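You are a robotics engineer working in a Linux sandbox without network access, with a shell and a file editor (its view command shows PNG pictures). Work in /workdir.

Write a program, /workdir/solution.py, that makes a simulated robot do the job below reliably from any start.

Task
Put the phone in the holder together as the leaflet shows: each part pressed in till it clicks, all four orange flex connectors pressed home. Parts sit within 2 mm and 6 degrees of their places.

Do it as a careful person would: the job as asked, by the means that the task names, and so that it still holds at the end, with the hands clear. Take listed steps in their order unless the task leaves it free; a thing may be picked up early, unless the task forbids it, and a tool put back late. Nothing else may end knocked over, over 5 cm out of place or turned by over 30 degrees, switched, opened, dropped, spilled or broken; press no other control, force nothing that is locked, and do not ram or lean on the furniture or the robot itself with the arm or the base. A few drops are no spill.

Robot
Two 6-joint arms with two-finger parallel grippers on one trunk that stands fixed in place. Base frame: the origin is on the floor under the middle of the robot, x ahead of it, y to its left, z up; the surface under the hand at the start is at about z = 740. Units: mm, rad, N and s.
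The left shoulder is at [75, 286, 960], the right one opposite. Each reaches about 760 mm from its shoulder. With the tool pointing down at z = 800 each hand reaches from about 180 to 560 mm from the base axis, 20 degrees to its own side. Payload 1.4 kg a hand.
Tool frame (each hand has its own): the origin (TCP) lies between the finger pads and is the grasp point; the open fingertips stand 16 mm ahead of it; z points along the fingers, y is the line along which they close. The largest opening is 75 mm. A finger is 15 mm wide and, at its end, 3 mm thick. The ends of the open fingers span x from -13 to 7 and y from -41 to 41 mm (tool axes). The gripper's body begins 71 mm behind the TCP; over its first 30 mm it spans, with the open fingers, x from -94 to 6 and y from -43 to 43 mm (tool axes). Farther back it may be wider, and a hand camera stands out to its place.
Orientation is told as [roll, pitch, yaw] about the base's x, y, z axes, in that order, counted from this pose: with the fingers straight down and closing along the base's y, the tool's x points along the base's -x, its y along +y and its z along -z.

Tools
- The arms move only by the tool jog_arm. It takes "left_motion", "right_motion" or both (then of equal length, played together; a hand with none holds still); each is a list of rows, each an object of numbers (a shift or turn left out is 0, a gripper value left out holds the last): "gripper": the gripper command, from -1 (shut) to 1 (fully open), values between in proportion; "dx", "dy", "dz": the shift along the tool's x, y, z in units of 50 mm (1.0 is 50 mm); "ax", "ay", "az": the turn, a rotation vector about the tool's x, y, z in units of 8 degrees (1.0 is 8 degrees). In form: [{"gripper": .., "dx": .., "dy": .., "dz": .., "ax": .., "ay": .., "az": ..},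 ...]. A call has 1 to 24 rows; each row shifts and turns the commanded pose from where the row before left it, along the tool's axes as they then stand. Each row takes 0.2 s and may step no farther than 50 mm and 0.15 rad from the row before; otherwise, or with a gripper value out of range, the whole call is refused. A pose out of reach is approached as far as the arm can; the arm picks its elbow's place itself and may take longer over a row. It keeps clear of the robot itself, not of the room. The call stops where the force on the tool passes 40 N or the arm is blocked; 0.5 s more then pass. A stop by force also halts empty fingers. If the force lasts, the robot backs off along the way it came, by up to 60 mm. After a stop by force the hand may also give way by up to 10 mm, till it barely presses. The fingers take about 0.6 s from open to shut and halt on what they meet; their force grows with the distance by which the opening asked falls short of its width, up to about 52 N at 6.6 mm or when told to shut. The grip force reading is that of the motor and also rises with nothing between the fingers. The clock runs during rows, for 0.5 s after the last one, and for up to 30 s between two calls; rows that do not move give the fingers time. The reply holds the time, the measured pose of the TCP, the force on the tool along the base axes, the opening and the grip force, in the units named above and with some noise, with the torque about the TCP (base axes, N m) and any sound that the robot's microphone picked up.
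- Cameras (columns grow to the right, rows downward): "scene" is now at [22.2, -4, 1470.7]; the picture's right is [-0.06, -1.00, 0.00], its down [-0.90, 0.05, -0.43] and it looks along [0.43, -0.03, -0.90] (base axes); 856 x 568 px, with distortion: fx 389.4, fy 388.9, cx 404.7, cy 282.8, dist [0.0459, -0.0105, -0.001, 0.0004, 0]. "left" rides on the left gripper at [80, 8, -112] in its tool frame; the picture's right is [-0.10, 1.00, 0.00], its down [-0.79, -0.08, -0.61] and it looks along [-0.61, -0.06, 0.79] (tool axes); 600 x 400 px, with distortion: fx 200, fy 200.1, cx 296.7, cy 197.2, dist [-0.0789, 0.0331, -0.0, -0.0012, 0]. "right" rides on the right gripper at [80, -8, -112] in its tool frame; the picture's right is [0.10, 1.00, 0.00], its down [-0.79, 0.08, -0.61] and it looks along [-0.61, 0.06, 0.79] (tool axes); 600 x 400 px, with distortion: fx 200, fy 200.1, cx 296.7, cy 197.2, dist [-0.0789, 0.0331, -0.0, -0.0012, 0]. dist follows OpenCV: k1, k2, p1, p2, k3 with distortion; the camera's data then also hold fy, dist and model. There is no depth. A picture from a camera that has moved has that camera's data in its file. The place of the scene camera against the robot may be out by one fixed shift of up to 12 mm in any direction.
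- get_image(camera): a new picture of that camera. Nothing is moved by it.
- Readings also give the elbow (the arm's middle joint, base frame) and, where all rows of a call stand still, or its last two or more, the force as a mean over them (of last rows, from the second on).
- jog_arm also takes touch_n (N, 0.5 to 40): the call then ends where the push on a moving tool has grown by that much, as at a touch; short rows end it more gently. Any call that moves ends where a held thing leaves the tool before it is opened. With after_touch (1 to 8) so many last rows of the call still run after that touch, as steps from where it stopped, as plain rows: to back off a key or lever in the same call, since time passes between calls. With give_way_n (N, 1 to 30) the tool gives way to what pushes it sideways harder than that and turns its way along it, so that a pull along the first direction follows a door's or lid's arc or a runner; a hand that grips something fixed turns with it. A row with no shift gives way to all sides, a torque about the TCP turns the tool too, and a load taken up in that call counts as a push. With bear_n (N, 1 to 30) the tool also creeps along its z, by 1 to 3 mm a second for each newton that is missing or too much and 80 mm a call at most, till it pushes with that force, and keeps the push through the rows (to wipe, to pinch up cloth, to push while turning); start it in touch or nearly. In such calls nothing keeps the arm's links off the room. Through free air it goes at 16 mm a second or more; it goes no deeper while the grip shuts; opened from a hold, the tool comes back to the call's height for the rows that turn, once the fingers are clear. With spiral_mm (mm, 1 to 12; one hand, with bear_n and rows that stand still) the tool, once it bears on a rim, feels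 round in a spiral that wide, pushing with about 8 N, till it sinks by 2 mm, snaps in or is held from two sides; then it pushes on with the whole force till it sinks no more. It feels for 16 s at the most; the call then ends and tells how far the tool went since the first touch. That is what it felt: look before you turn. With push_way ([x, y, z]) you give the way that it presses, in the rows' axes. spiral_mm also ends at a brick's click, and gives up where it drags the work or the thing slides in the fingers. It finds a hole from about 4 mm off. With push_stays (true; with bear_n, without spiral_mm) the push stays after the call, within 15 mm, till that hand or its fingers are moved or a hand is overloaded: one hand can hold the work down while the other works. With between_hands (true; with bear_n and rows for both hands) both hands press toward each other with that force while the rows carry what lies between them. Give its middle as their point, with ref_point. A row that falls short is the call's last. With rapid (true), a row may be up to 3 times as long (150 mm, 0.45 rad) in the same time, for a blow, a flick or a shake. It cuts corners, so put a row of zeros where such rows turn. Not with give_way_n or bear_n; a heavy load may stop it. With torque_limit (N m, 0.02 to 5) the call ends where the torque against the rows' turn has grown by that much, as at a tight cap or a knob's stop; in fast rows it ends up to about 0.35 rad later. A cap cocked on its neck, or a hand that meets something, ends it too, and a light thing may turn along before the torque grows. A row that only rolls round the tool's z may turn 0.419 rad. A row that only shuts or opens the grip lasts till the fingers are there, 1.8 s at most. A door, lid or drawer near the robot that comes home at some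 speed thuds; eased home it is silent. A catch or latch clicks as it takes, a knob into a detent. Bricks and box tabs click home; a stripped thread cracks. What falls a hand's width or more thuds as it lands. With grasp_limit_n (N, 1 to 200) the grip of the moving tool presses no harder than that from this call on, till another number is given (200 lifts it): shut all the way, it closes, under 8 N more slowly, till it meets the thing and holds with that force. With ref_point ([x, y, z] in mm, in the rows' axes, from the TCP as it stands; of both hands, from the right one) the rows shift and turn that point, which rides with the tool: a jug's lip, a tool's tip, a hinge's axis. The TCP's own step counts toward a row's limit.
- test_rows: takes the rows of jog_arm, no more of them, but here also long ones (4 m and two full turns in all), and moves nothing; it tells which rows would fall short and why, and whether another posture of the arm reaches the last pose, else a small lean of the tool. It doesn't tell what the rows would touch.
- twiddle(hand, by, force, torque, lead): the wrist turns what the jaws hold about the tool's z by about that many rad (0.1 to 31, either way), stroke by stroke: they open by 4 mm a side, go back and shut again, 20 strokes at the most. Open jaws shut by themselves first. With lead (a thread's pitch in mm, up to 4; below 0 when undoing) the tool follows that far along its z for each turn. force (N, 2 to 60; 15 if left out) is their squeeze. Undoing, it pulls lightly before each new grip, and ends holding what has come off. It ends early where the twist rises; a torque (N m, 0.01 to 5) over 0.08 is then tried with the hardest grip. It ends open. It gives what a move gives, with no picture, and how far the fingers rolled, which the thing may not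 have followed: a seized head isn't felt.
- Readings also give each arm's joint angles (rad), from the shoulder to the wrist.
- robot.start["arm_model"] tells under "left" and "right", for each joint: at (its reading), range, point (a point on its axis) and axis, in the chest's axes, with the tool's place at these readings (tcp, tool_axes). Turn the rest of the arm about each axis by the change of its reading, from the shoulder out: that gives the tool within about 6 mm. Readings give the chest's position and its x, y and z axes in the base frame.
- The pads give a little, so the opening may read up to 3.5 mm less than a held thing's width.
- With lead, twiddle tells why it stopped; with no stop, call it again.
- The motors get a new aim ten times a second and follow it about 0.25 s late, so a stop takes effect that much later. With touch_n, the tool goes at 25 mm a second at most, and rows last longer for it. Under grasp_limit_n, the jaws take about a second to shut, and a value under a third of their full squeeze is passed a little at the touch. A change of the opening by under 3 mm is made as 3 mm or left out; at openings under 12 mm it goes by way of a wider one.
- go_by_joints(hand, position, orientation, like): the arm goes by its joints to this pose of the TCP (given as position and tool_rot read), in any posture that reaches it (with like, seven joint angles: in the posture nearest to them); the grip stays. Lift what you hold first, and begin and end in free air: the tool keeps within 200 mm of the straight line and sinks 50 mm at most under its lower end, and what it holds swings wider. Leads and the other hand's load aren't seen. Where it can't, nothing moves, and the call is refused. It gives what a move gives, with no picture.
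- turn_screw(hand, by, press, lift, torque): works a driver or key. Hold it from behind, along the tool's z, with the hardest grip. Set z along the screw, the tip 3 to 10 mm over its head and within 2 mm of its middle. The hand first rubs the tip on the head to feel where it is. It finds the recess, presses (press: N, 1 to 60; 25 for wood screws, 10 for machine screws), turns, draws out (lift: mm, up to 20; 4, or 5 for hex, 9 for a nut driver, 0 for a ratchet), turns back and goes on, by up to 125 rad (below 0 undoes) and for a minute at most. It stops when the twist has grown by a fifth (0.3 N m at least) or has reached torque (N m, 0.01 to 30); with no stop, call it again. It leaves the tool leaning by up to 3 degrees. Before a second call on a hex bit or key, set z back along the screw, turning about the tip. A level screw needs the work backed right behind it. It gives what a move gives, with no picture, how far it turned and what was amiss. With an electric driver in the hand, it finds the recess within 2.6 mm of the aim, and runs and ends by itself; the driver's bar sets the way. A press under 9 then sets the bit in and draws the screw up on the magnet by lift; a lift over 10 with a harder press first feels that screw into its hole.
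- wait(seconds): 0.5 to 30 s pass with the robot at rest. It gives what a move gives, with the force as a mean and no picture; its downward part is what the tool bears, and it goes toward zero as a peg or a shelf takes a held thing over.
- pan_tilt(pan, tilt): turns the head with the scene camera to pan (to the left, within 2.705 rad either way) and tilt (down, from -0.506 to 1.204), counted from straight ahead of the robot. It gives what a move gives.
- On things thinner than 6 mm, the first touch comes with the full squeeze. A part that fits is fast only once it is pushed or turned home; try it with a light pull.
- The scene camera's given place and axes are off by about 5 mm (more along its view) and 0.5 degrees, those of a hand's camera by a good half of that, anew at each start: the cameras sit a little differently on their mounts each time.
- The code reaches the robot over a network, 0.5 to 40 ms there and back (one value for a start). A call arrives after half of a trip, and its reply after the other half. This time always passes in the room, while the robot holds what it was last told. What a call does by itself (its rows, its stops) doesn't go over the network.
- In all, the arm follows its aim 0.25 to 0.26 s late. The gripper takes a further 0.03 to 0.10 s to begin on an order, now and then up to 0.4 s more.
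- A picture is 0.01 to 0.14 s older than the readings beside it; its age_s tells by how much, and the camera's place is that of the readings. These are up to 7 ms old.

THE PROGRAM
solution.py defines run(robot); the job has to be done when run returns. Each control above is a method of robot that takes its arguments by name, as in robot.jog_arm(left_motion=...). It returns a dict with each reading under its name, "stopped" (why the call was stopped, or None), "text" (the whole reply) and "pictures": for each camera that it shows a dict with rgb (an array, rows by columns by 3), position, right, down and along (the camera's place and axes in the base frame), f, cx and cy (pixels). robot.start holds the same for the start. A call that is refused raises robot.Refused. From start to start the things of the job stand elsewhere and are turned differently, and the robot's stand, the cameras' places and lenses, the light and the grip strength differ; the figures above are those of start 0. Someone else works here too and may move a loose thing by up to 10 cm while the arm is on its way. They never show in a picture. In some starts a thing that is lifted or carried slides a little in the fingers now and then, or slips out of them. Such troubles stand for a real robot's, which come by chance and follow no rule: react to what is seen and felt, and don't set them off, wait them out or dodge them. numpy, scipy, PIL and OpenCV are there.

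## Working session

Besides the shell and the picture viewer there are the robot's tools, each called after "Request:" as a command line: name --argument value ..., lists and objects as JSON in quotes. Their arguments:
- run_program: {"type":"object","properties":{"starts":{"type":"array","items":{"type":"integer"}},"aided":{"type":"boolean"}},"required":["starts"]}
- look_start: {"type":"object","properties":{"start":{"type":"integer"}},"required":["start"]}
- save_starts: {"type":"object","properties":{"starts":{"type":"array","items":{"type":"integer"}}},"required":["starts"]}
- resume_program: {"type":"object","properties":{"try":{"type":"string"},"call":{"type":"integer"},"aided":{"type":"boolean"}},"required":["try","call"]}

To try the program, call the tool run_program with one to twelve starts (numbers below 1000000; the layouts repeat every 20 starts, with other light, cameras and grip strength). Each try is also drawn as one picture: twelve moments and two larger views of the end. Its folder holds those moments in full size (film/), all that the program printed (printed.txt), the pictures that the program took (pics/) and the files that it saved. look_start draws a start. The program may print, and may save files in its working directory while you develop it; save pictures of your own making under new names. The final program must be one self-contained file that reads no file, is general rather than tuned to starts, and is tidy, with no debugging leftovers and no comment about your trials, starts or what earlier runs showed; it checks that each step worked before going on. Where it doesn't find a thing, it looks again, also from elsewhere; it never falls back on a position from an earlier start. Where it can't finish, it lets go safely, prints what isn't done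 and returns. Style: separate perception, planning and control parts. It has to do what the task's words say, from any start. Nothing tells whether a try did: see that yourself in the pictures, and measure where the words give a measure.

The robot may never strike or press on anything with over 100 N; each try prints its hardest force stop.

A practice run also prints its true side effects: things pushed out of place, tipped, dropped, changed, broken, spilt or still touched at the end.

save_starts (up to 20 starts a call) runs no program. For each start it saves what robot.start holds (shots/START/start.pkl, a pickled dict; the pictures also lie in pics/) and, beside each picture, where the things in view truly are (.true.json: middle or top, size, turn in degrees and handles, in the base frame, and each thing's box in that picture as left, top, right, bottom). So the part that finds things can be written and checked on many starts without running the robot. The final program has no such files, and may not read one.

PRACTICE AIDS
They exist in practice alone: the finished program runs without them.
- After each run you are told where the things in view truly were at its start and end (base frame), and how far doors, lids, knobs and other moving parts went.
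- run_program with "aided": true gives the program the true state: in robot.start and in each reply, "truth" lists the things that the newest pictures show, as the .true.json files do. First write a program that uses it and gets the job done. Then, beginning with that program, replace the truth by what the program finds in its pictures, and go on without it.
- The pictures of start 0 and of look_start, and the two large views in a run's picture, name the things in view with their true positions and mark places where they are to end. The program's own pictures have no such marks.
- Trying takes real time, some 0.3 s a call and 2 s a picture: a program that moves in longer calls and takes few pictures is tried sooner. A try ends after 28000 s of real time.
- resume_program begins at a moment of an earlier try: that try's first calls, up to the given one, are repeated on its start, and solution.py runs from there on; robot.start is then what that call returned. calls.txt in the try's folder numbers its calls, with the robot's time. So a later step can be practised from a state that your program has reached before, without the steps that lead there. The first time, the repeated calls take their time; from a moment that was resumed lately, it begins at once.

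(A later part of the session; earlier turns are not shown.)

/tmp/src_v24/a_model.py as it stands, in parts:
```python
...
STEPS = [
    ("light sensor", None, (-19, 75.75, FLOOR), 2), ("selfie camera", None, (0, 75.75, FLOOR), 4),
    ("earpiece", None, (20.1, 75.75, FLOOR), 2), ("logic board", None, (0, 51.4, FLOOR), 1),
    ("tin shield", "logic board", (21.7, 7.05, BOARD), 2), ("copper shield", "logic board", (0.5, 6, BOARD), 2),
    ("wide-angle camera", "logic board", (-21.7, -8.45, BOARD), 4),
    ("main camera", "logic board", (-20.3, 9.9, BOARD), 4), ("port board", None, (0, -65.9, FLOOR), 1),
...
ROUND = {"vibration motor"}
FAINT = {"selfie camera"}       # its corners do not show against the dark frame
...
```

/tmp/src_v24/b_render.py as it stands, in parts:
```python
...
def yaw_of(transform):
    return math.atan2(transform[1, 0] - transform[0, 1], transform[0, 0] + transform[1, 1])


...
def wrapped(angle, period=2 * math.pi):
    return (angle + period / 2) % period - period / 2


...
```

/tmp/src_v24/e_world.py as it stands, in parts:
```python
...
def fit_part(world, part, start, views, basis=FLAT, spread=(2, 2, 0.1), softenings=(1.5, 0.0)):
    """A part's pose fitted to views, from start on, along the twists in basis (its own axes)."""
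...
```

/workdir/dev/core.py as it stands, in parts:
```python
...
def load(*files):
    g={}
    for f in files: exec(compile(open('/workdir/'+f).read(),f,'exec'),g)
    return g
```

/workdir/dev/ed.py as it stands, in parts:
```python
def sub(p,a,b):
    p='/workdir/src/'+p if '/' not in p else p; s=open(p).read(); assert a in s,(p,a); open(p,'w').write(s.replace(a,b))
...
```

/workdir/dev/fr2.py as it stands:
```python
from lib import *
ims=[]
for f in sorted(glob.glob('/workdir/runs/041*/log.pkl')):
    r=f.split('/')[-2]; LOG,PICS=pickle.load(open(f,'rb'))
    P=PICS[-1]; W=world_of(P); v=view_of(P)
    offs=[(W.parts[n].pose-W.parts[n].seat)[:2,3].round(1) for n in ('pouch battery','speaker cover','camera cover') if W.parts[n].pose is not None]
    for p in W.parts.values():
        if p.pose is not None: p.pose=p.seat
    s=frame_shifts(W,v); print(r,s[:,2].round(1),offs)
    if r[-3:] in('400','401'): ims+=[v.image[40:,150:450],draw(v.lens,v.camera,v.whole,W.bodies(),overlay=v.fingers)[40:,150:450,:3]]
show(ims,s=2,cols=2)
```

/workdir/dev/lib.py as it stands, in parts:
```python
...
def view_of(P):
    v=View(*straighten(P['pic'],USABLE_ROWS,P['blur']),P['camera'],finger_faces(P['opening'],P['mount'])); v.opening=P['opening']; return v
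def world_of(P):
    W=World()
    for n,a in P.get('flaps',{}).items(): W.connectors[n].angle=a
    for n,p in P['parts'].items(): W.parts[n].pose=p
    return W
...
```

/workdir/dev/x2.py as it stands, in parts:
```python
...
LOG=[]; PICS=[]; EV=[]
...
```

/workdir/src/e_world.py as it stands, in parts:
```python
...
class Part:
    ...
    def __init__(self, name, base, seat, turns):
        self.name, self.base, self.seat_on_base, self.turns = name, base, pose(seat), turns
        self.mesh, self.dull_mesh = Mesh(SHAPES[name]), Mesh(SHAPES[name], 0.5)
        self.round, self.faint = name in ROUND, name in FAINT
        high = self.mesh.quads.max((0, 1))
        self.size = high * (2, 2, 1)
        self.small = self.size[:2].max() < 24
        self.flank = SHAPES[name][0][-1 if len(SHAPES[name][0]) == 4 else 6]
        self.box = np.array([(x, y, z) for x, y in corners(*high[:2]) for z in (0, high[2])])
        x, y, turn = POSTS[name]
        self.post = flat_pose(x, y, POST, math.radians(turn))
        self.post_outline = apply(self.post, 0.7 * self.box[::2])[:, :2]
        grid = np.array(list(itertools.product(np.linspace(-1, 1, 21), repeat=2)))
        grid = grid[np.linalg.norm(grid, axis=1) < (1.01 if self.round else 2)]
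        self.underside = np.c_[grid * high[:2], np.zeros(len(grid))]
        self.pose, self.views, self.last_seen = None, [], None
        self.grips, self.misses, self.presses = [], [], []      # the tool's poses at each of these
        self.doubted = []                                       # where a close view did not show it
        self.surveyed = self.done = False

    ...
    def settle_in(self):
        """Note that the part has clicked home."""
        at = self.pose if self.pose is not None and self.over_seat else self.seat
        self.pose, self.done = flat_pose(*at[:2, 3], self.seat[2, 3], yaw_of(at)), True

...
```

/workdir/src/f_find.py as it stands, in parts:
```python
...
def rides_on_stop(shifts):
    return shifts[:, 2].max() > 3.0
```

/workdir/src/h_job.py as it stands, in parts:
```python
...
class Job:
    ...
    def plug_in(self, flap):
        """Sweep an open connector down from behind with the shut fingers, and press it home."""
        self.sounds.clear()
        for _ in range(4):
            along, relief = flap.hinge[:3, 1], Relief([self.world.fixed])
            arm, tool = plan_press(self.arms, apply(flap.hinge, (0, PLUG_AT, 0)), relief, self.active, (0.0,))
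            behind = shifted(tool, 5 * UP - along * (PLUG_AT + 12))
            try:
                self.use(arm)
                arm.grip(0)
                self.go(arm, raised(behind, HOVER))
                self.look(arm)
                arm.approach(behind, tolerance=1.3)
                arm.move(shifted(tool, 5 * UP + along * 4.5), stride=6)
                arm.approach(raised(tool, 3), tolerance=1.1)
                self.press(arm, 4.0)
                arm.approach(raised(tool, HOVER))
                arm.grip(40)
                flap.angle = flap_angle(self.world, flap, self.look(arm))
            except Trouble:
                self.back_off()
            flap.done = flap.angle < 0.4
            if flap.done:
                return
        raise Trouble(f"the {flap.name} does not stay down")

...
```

View /tmp/a.png

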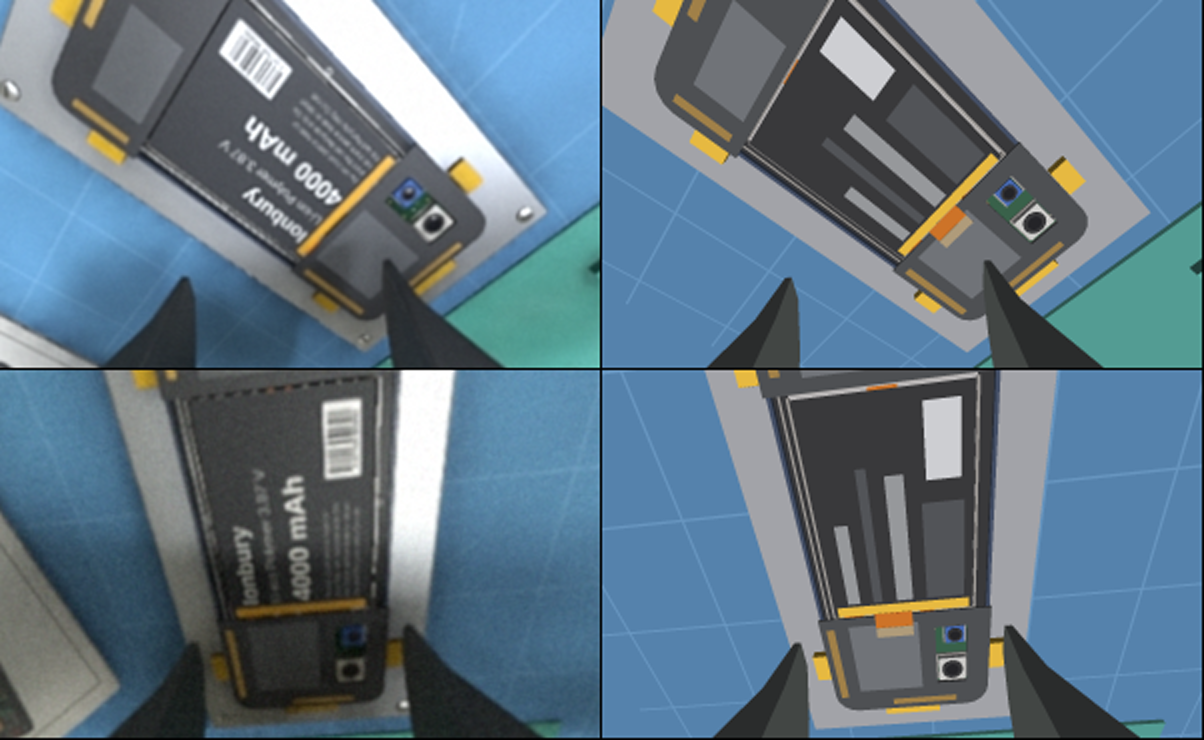

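```bash
cd /workdir/dev; cat > fr3.py <<'E'
from lib import *
for name,nxt in (('logic board','tin shield'),('port board','brass shield'),('pouch battery','battery connector')):
  rows=[]
  for f in sorted(glob.glob('/workdir/runs/041*/log.pkl')+glob.glob('/workdir/runs/035*/log.pkl')):
    r=f.split('/')[-2]; LOG,PICS=pickle.load(open(f,'rb'))
    Ps=[P for P in PICS if P['tag'][1]==nxt and P['tag'][0] in('put','flap')]
    if not Ps: continue
    P=Ps[-1]; W=world_of(P); v=view_of(P); p=W.parts[name]
    if p.pose is None: continue
    kept=p.pose; seat=p.seat
    if 'connector' not in nxt and W.parts[nxt].pose is None: continue
    at=fit_part(W,p,seat,[v])
    d=lambda a:np.r_[(a-seat)[:2,3],57.3*wrapped(yaw_of(a)-yaw_of(seat))]
    rows.append(np.r_[d(kept),d(at)])
  rows=np.array(rows); print(name); print(rows.round(1).T)
E
python fr3.py; sed -n 1,400p ../src/b_render.py | sed -n 95,270p
```

```text
logic board
[[ 0.2 -0.  -0.1 -0.6 -0.7 -0.7 -0.6  0.1  0.1  0.2 -0.1  0.1 -0.2 -0.1 -0.3 -0.1 -0.3  0.1 -0.2 -0.1 -0.2 -0.4 -0.1  0. ]
 [-0.1  0.3  0.3  0.3  0.   0.2  0.2 -0.1  0.5  0.   0.2  0.2  0.6  0.2  0.3  0.1  0.4  0.2  0.4  0.1 -0.1  0.2  0.4  0. ]
 [ 0.4  0.3 -0.6  0.   0.2  0.5  0.1 -0.1 -0.  -0.3  0.3  0.   0.   0.   0.4  0.1  0.5 -0.4  0.   0.4 -0.   0.   0.1  0. ]
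 [-0.1 -0.2 -0.  -0.4 -0.3 -0.3 -0.4 -0.2 -0.3 -0.2  0.1 -0.1 -0.1 -0.1 -0.2 -0.2 -0.2 -0.4 -0.3 -0.3 -0.3 -0.3 -0.1 -0.1]
 [-0.1  0.2  0.   0.2  0.3  0.2 -0.   0.   0.2 -0.   0.   0.   0.2  0.2  0.   0.1 -0.   0.2 -0.   0.1  0.   0.2  0.1  0. ]
 [ 0.6  0.5 -0.4 -0.1  0.4  0.2  0.2 -0.  -0.2 -0.5  0.6 -0.2  0.  -0.3  0.1 -0.1  0.5 -0.4  0.   0.2 -0.2 -0.1 -0.6 -0. ]]
port board
[[ 0.2  0.2  0.  -0.2 -0.2 -0.1 -0.3  0.2 -0.1 -0.1 -0.1  0.1 -0.4  0.3  0.6  0.3 -0.2  0.1 -0.2  0.3 -0.4 -0.4 -0.2]
 [-0.2  0.1  0.1  0.1  0.4 -0.1 -0.1  0.1  0.5  0.1  0.   0.3  0.2 -0.   0.2 -0.2 -0.6  0.  -0.1  0.3 -0.   0.5  0.2]
 [ 0.9 -0.2  1.3  0.1 -1.1  1.2  0.6 -0.2 -0.3  0.4 -3.5  0.2  1.  -0.4 -0.5 -0.2 -0.5  0.2  0.5 -0.4  0.2  0.1  1.5]
 [ 0.  -0.1 -0.2 -0.2 -0.3 -0.  -0.1 -0.1 -0.2  0.1  0.1  0.4 -0.3  0.5  0.4  0.3  0.2  0.1 -0.1  0.3 -0.1  0.  -0.1]
 [ 0.2  0.1  0.3 -0.1  0.   0.1 -0.   0.1  0.3 -0.3  0.1 -0.1  0.2 -0.2  0.3 -0.5 -0.1 -0.4 -0.3  0.2 -0.1  0.3  0.1]
 [ 0.8 -0.3  1.2  0.2 -0.4  0.8  0.6 -0.1 -0.3  0.3 -2.3  0.1  0.6 -0.9 -0.6 -0.1 -0.2  0.2  0.2 -0.3 -0.6 -0.5  0.8]]
pouch battery
[[ 0.2  0.2  0.   0.2  0.2  0.1  0.3  0.3  0.3 -0.1 -0.1  0.1  0.4  0.1  0.2  0.1  0.1  0.2  0.1  0.1  0.3 -0.1  0.2]
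 [-1.3  0.3 -1.2 -0.5  0.2  0.6 -0.9 -1.  -0.7 -1.1 -1.2 -1.2 -1.  -0.9 -1.2 -1.3  0.5 -0.9  0.5  0.3  0.5 -0.7 -1. ]
 [ 0.  -0.  -0.4 -0.1  0.1  0.5 -0.1 -0.1  0.   0.1 -0.  -0.2 -0.2 -0.4 -0.1  0.1  0.1 -0.1 -0.1 -0.2  0.2 -0.5  0. ]
 [-0.3 -0.1 -0.3 -0.4 -0.2 -0.2 -0.2 -0.2 -0.3 -0.3 -0.2 -0.3 -0.3 -0.2 -0.2 -0.3 -0.2 -0.2 -0.2 -0.2 -0.3 -0.3 -0.3]
 [-0.2  0.3 -0.2  0.2  0.3  0.4  0.  -0.1  0.2  0.1  0.   0.1  0.2 -0.1  0.  -0.   0.3  0.1  0.2  0.3  0.4  0.2 -0. ]
 [ 0.2  0.4 -0.3  0.1  0.4  1.1  0.   0.   0.2  0.4  0.5 -0.1 -0.1 -0.2 -0.   0.3  0.3  0.4 -0.2 -0.2  0.6 -0.1  0.3]]
        diagonals = self.quads[:, 2:] - self.quads[:, :2]
        self.normals = np.cross(diagonals[:, 0], diagonals[:, 1])
        self.levels = self.quads[:, :, 2].mean(1)

    @staticmethod
    def _faces(size):
        hole = None
        if len(size) == 3:
            rim, z0, z1 = np.array(size[0], float), size[1], size[2]
        else:
            x0, x1, y0, y1, z0, z1, radius, wall = (*size, 0, 0)[:8]
            rim = outline(x0, x1, y0, y1, radius)
            if wall:
                hole = outline(x0 + wall, x1 - wall, y0 + wall, y1 - wall,
                               max(radius - wall, 0.01) if radius else 0)
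        count = len(rim)
        heights = np.linspace(z0, z1, math.ceil((z1 - z0) / 1.5) + 1) if z1 > z0 else []
        for loop in [rim] if hole is None else [rim, hole[::-1]]:
            for a, b in zip(loop, np.roll(loop, -1, 0)):
                for low, high in zip(heights, heights[1:]):
                    yield [(*a, low), (*b, low), (*b, high), (*a, high)], True
        if hole is None:
            for k in range(1, count - 1, 2):
                fan = (0, k, k + 1, min(k + 2, count - 1))
                yield [(*rim[i], z1) for i in fan], False
                if z1 > z0:
                    yield [(*rim[i], z0) for i in fan[::-1]], False
        else:
            for k in range(count):
                yield [(*p, z1) for p in (rim[k - 1], rim[k], hole[k], hole[k - 1])], False


Body = namedtuple("Body", "mesh pose")


def clip_near(quad, near=15.0):
    """The piece of a polygon (camera axes) that lies in front of the camera."""
    kept = []
    for a, b in zip(quad, np.roll(quad, -1, 0)):
        if a[2] >= near:
            kept.append(a)
        if (a[2] >= near) != (b[2] >= near):
            kept.append(a + (b - a) * (near - a[2]) / (b[2] - a[2]))
    return np.array(kept)


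def draw(lens, camera, window, bodies, marked=(), overlay=(), fine=4):
    """Picture of the bodies in a window (left, top, right, bottom) of an ideal camera.

    Faces are painted from the lowest up, then the overlay (colour, points in camera
    axes).  The fourth channel tells how much of each pixel the marked bodies cover.
    """
    left, top, right, bottom = window
    canvas = np.empty(((bottom - top) * fine, (right - left) * fine, 4), np.uint8)
    cv2.rectangle(canvas, (0, 0), canvas.shape[1::-1], (*PALETTE["sheet"], 0), -1)
    quads, colours, levels = [np.zeros((0, 4, 3))], [np.zeros((0, 4))], [np.zeros(0)]
    for body, mark in [(b, 0) for b in bodies] + [(b, 255) for b in marked]:
        mesh = body.mesh
        to_body = inverse(body.pose) @ camera
        facing = np.einsum("ij,ij->i", mesh.normals, to_body[:3, 3] - mesh.quads[:, 0]) > 0
        quads.append((mesh.quads[facing] - to_body[:3, 3]) @ to_body[:3, :3])
        colours.append(np.c_[mesh.colours[facing], np.full(facing.sum(), mark)])
        leaning = 20.0 * (body.pose[2, 2] < 0.995)
        levels.append(mesh.levels[facing] * np.sign(to_body[2, 3]) + body.pose[2, 3] + leaning)
    quads, colours, levels = map(np.concatenate, (quads, colours, levels))

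    def to_canvas(points):
        pixels = (lens.project(points) - (left - 0.5, top - 0.5)) * fine - 0.5
        return np.rint(pixels * 16).astype(np.int32)

    ahead = quads[:, :, 2] >= 15.0
    whole = ahead.all(1)
    corners = to_canvas(np.where(whole[:, None, None], quads, 1.0))
    inside = ((corners.max(1) >= 0) & (corners.min(1) <= np.array(canvas.shape[1::-1]) * 16)).all(1)
    shown = np.flatnonzero(np.where(whole, inside, ahead.any(1)))
    colours = colours.tolist()
    for k in shown[np.argsort(levels[shown].round(3), kind="stable")]:
        polygon = corners[k] if whole[k] else to_canvas(clip_near(quads[k]))
        cv2.fillConvexPoly(canvas, polygon, colours[k], cv2.LINE_8, 4)
    for colour, points in overlay:
        cv2.fillConvexPoly(canvas, cv2.convexHull(to_canvas(points)), (*PALETTE[colour], 0), cv2.LINE_8, 4)
    small = cv2.resize(canvas, (right - left, bottom - top), interpolation=cv2.INTER_AREA)
    return small.astype(np.float32)


class Lens:
    """An ideal pinhole camera; blur is the width of its edges in pixels."""

    def __init__(self, f, centre, size, blur):
        self.f, self.centre, self.size, self.blur = f, np.array(centre, float), size, blur

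    def reduced(self, factor):
        size = (self.size[0] // factor, self.size[1] // factor)
        return Lens(self.f / factor, (self.centre + 0.5) / factor - 0.5, size, max(self.blur / factor, 0.3))

    def project(self, points):
        return points[..., :2] / np.maximum(points[..., 2:], 1e-3) * self.f + self.centre

    def rays(self, pixels):
        plane = (np.asarray(pixels, float) - self.centre) / self.f
        return np.concatenate([plane, np.ones_like(plane[..., :1])], -1)

    def window(self, points, margin):
        """Window round points (camera axes), or None where they are out of view."""
        if (points[:, 2] < 20).any():
            return None
        pixels = self.project(points)
        low = np.maximum(np.floor(pixels.min(0) - margin), 0)
        high = np.minimum(np.ceil(pixels.max(0) + margin), self.size)
        return tuple(int(v) for v in (*low, *high)) if (high - low > 7).all() else None


def straighten(picture, rows=None, blur=0.8):
    """The top rows of a picture without distortion: its lens, its pixels and which are valid."""
    height, width = picture["rgb"].shape[:2]
    lens = Lens(float(picture["f"]), (picture["cx"], picture["cy"]), (width, rows or height), blur)
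    ideal = np.array([[lens.f, 0, lens.centre[0]], [0, lens.f, lens.centre[1]], [0, 0, 1]])
    real = ideal.copy()
    real[1, 1] = picture.get("fy", lens.f)
    across, down = cv2.initUndistortRectifyMap(
        real, np.array(picture.get("dist", np.zeros(5)), float), None, ideal, lens.size, cv2.CV_32FC1)
    image = cv2.remap(np.float32(picture["rgb"]), across, down, cv2.INTER_CUBIC,
                      borderMode=cv2.BORDER_REPLICATE)
    return lens, image, np.float32((across > 1) & (across < width - 2) & (down > 1) & (down < height - 2))


def camera_of(picture):
    """The pose that the robot gives for a picture's camera, in its base frame."""
    u, _, v = np.linalg.svd(np.array([picture["right"], picture["down"], picture["along"]], float).T)
    return pose(picture["position"], u @ v)


def finger_faces(opening, mount):
    """The fingers as an overlay for a camera mounted at that pose in the tool frame."""
    faces, to_camera = [], inverse(mount)
    camera_side = math.copysign(1, mount[1, 3])
    for side in (-camera_side, camera_side):
        rings = np.array([[(xn, inner, zn), (xf, inner, zf), (xf, far, zf), (xn, near, zn)]
                          for xn, zn, xf, zf, inner, near, far in FINGER])
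        rings[..., 1] = side * (rings[..., 1] + opening / 2)
        rings = apply(to_camera, rings)
        faces += [("finger", rings[k:k + 2].reshape(-1, 3)) for k in range(len(rings) - 1)]
        if side * mount[1, 3] < opening / 2:
            faces += [("pad", rings[k:k + 2, :2].reshape(-1, 3)) for k in range(len(rings) - 1)]
    return faces


def smooth(image, sigma):
    return cv2.GaussianBlur(image, (0, 0), sigma, borderType=cv2.BORDER_REPLICATE)


def crop(image, window):
    return image[window[1]:window[3], window[0]:window[2]]


def tones(image):
    """Colours on a log scale with brightness played down, so that shadows count for little."""
    return cv2.transform(cv2.log(np.maximum(image, 0) + np.float32(20)), TONE_MIX)


def compare(seen, drawn, usable, span):
    """Match a drawing to a picture, letting brightness and contrast vary over span pixels.

    Returns the residual, the local contrast factor and a robust weight.
    """
    weight = usable[..., None]
    total = smooth(usable, span)[..., None] + 1e-4
    seen = seen - smooth(seen * weight, span) / total
    drawn = drawn - smooth(drawn * weight, span) / total
    channels = np.ones((1, 3), np.float32)
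    shared = smooth(cv2.transform(seen * drawn, channels) * usable, span)
    own = smooth(cv2.transform(drawn * drawn, channels) * usable, span)
    contrast = np.clip((shared + 30.0) / (own + 30.0), 0.0, 2.5)
    residual = seen - contrast[..., None] * drawn
    misfit = smooth(cv2.transform(residual * residual, channels) * usable, 0.5 * span)
    return residual, contrast, usable / (misfit + 40.0)
```

```bash
cd /workdir/dev; cat > e1.py <<'E'
from ed import *
sub('e_world','''        self.round, self.faint = name in ROUND, name in FAINT
''','''        self.round, self.faint = name in ROUND, name in FAINT
        self.carrier = any(under == name for _, under, *_ in STEPS)
''')
sub('e_world','''        """Note that the part has clicked home."""
        at = self.pose if self.pose is not None and self.over_seat else self.seat
''','''        """Note that the part has clicked home; for one that carries others its play counts."""
        at = self.pose if self.carrier and self.pose is not None and self.over_seat else self.seat
''')
sub('h_job','''            flap.done = flap.angle < 0.4
            if flap.done:
                return
''','''            if flap.angle < 0.4:
                flap.angle, flap.done = 0.0, True
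                return
''')
sub('f_find','shifts[:, 2].max() > 3.0','shifts[:, 2].max() > 3.5')
E
cat ed.py; python e1.py; sed -i 's/^    s=frame_shifts/    for c in W.connectors.values(): c.angle=0\n    s=frame_shifts/' fr2.py; python fr2.py | cut -c1-70; cat x3.py | head -40
```

```text
def sub(p,a,b):
    p='/workdir/src/'+p if '/' not in p else p; s=open(p).read(); assert a in s,(p,a); open(p,'w').write(s.replace(a,b))
def cut(p,a,b,new):
    p='/workdir/src/'+p if '/' not in p else p; s=open(p).read(); i=s.index(a); j=s.index(b,i+1) if b else len(s); open(p,'w').write(s[:i]+new+s[j:])
041_start400 [ 0.9 -0.3 -0.1  1.1  0.4 -0.3  0.3  1. ] [array([ 0.4, -
041_start401 [ 0.4  1.   2.2  1.6 -0.6 -0.2  3.2  2.8] [array([ 0.1, -
041_start403 [ 0.2  0.4  0.7  0.4 -0.   0.1  0.9  0.8] [array([ 0.2, -
041_start404 [ 0.3 -0.   0.3  0.7 -0.1 -0.3  0.7  0.9] [array([ 0.1, -
041_start405 [ 0.3  0.2  0.4  0.5  0.  -0.   0.7  0.7] [array([0.1, 0.
041_start407 [ 0.3 -0.2  0.1  0.6 -0.1 -0.4  0.5  0.8] [array([ 0.2, -
041_start408 [0.5 0.4 0.6 0.7 0.3 0.2 0.8 0.8] [array([0.1, 0.5]), arr
041_start412 [0.6 0.3 0.5 0.8 0.4 0.2 0.7 0.9] [array([0.1, 0.3]), arr
041_start414 [ 0.2  0.4  0.7  0.5 -0.   0.1  1.   0.9] [array([0.3, 0.
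041_start415 [ 0.7 -0.2  0.   1.   0.3 -0.3  0.4  1. ] [array([-0.1, -
041_start417 [ 0.4 -0.   0.2  0.6  0.  -0.2  0.5  0.8] [array([ 51.9, 
041_start418 [ 1.1 -0.3  0.5  1.8  0.1 -0.7  1.5  2.2] [array([ 0.2, -
def assemble(job):
    job.get_bearings()
    for k,(dx,dy,dyaw,side) in enumerate([(4,0,0,-1),(-4,0,0,-1),(4,0,0,-1)]):
        tools=[(strain(a,tool_pose((33.4*side,0,17.5),y,l))+3*abs(l),i,y,l) for i,a in enumerate(job.arms) for y in(1.57,-1.57) for l in (0,0.15,0.3)]
        _,i,y,l=min(tools); arm=job.arms[i]; tool=pressing_pose((33.4*side,0,17.5),y,l)
        try:
            job.go(arm,raised(tool,14),opening=17); job.look(arm)
            e=arm.approach(raised(tool,1.5),tolerance=1.0); arm.push_on(1.6+e[2]); arm.grip(0,grasp_limit_n=25); w=arm.opening
            arm.move(raised(tool,12),stride=5); T=flat_pose(dx,dy,0,dyaw)@tool
            arm.move(raised(T,12),raised(T,6),stride=3,rest=2); arm.grip(14,grasp_limit_n=15); arm.move(raised(T,30))
        except Trouble as t:
            print('setup',t); job.back_off()
        n=len(LOG); print('CASE',dx,dy,dyaw,'w',w)
        try: r=job.seat_frame()
        except Trouble as t: r=t
        t=SPY.truth.get('phone frame'); print(' ->',r,len(LOG)-n,'phone frame' in SPY.fresh,t and (t['centre'],t['tilt'],t['yaw']),max([max(np.linalg.norm(o.get('left_force',0)),np.linalg.norm(o.get('right_force',0))) for _,_,o in LOG[n:]]))
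        job.look_at((0,0,FLOOR))
Job.assemble=assembleTraceback (most recent call last):
  File "/workdir/dev/e1.py", line 2, in <module>
    sub('e_world','''        self.round, self.faint = name in ROUND, name in FAINT
    ~~~^^^^^^^^^^^^^^^^^^^^^^^^^^^^^^^^^^^^^^^^^^^^^^^^^^^^^^^^^^^^^^^^^^^^^^^^^^^
    ''','''        self.round, self.faint = name in ROUND, name in FAINT
    ^^^^^^^^^^^^^^^^^^^^^^^^^^^^^^^^^^^^^^^^^^^^^^^^^^^^^^^^^^^^^^^^^^^^
            self.carrier = any(under == name for _, under, *_ in STEPS)
            ^^^^^^^^^^^^^^^^^^^^^^^^^^^^^^^^^^^^^^^^^^^^^^^^^^^^^^^^^^^
    ''')
    ^^^^
  File "/workdir/dev/ed.py", line 2, in sub
    p='/workdir/src/'+p if '/' not in p else p; s=open(p).read(); assert a in s,(p,a); open(p,'w').write(s.replace(a,b))
                                                  ~~~~^^^
FileNotFoundError: [Errno 2] No such file or directory: '/workdir/src/e_world'
```

```bash
cd /workdir/dev; sed -i "s/sub('e_world'/sub('e_world.py'/; s/sub('h_job'/sub('h_job.py'/; s/sub('f_find'/sub('f_find.py'/" e1.py; python e1.py; cd ..; ./mk.sh; awk 'length>120' solution.py | wc -l; wc -l solution.py; grep -n "truth\|open(\|print(" solution.py; cp -r src /tmp/src_v25
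```

```text
0
2111 solution.py
2106:        print(f"Stopped: {trouble}. Not done: {', '.join(left)}.")
```

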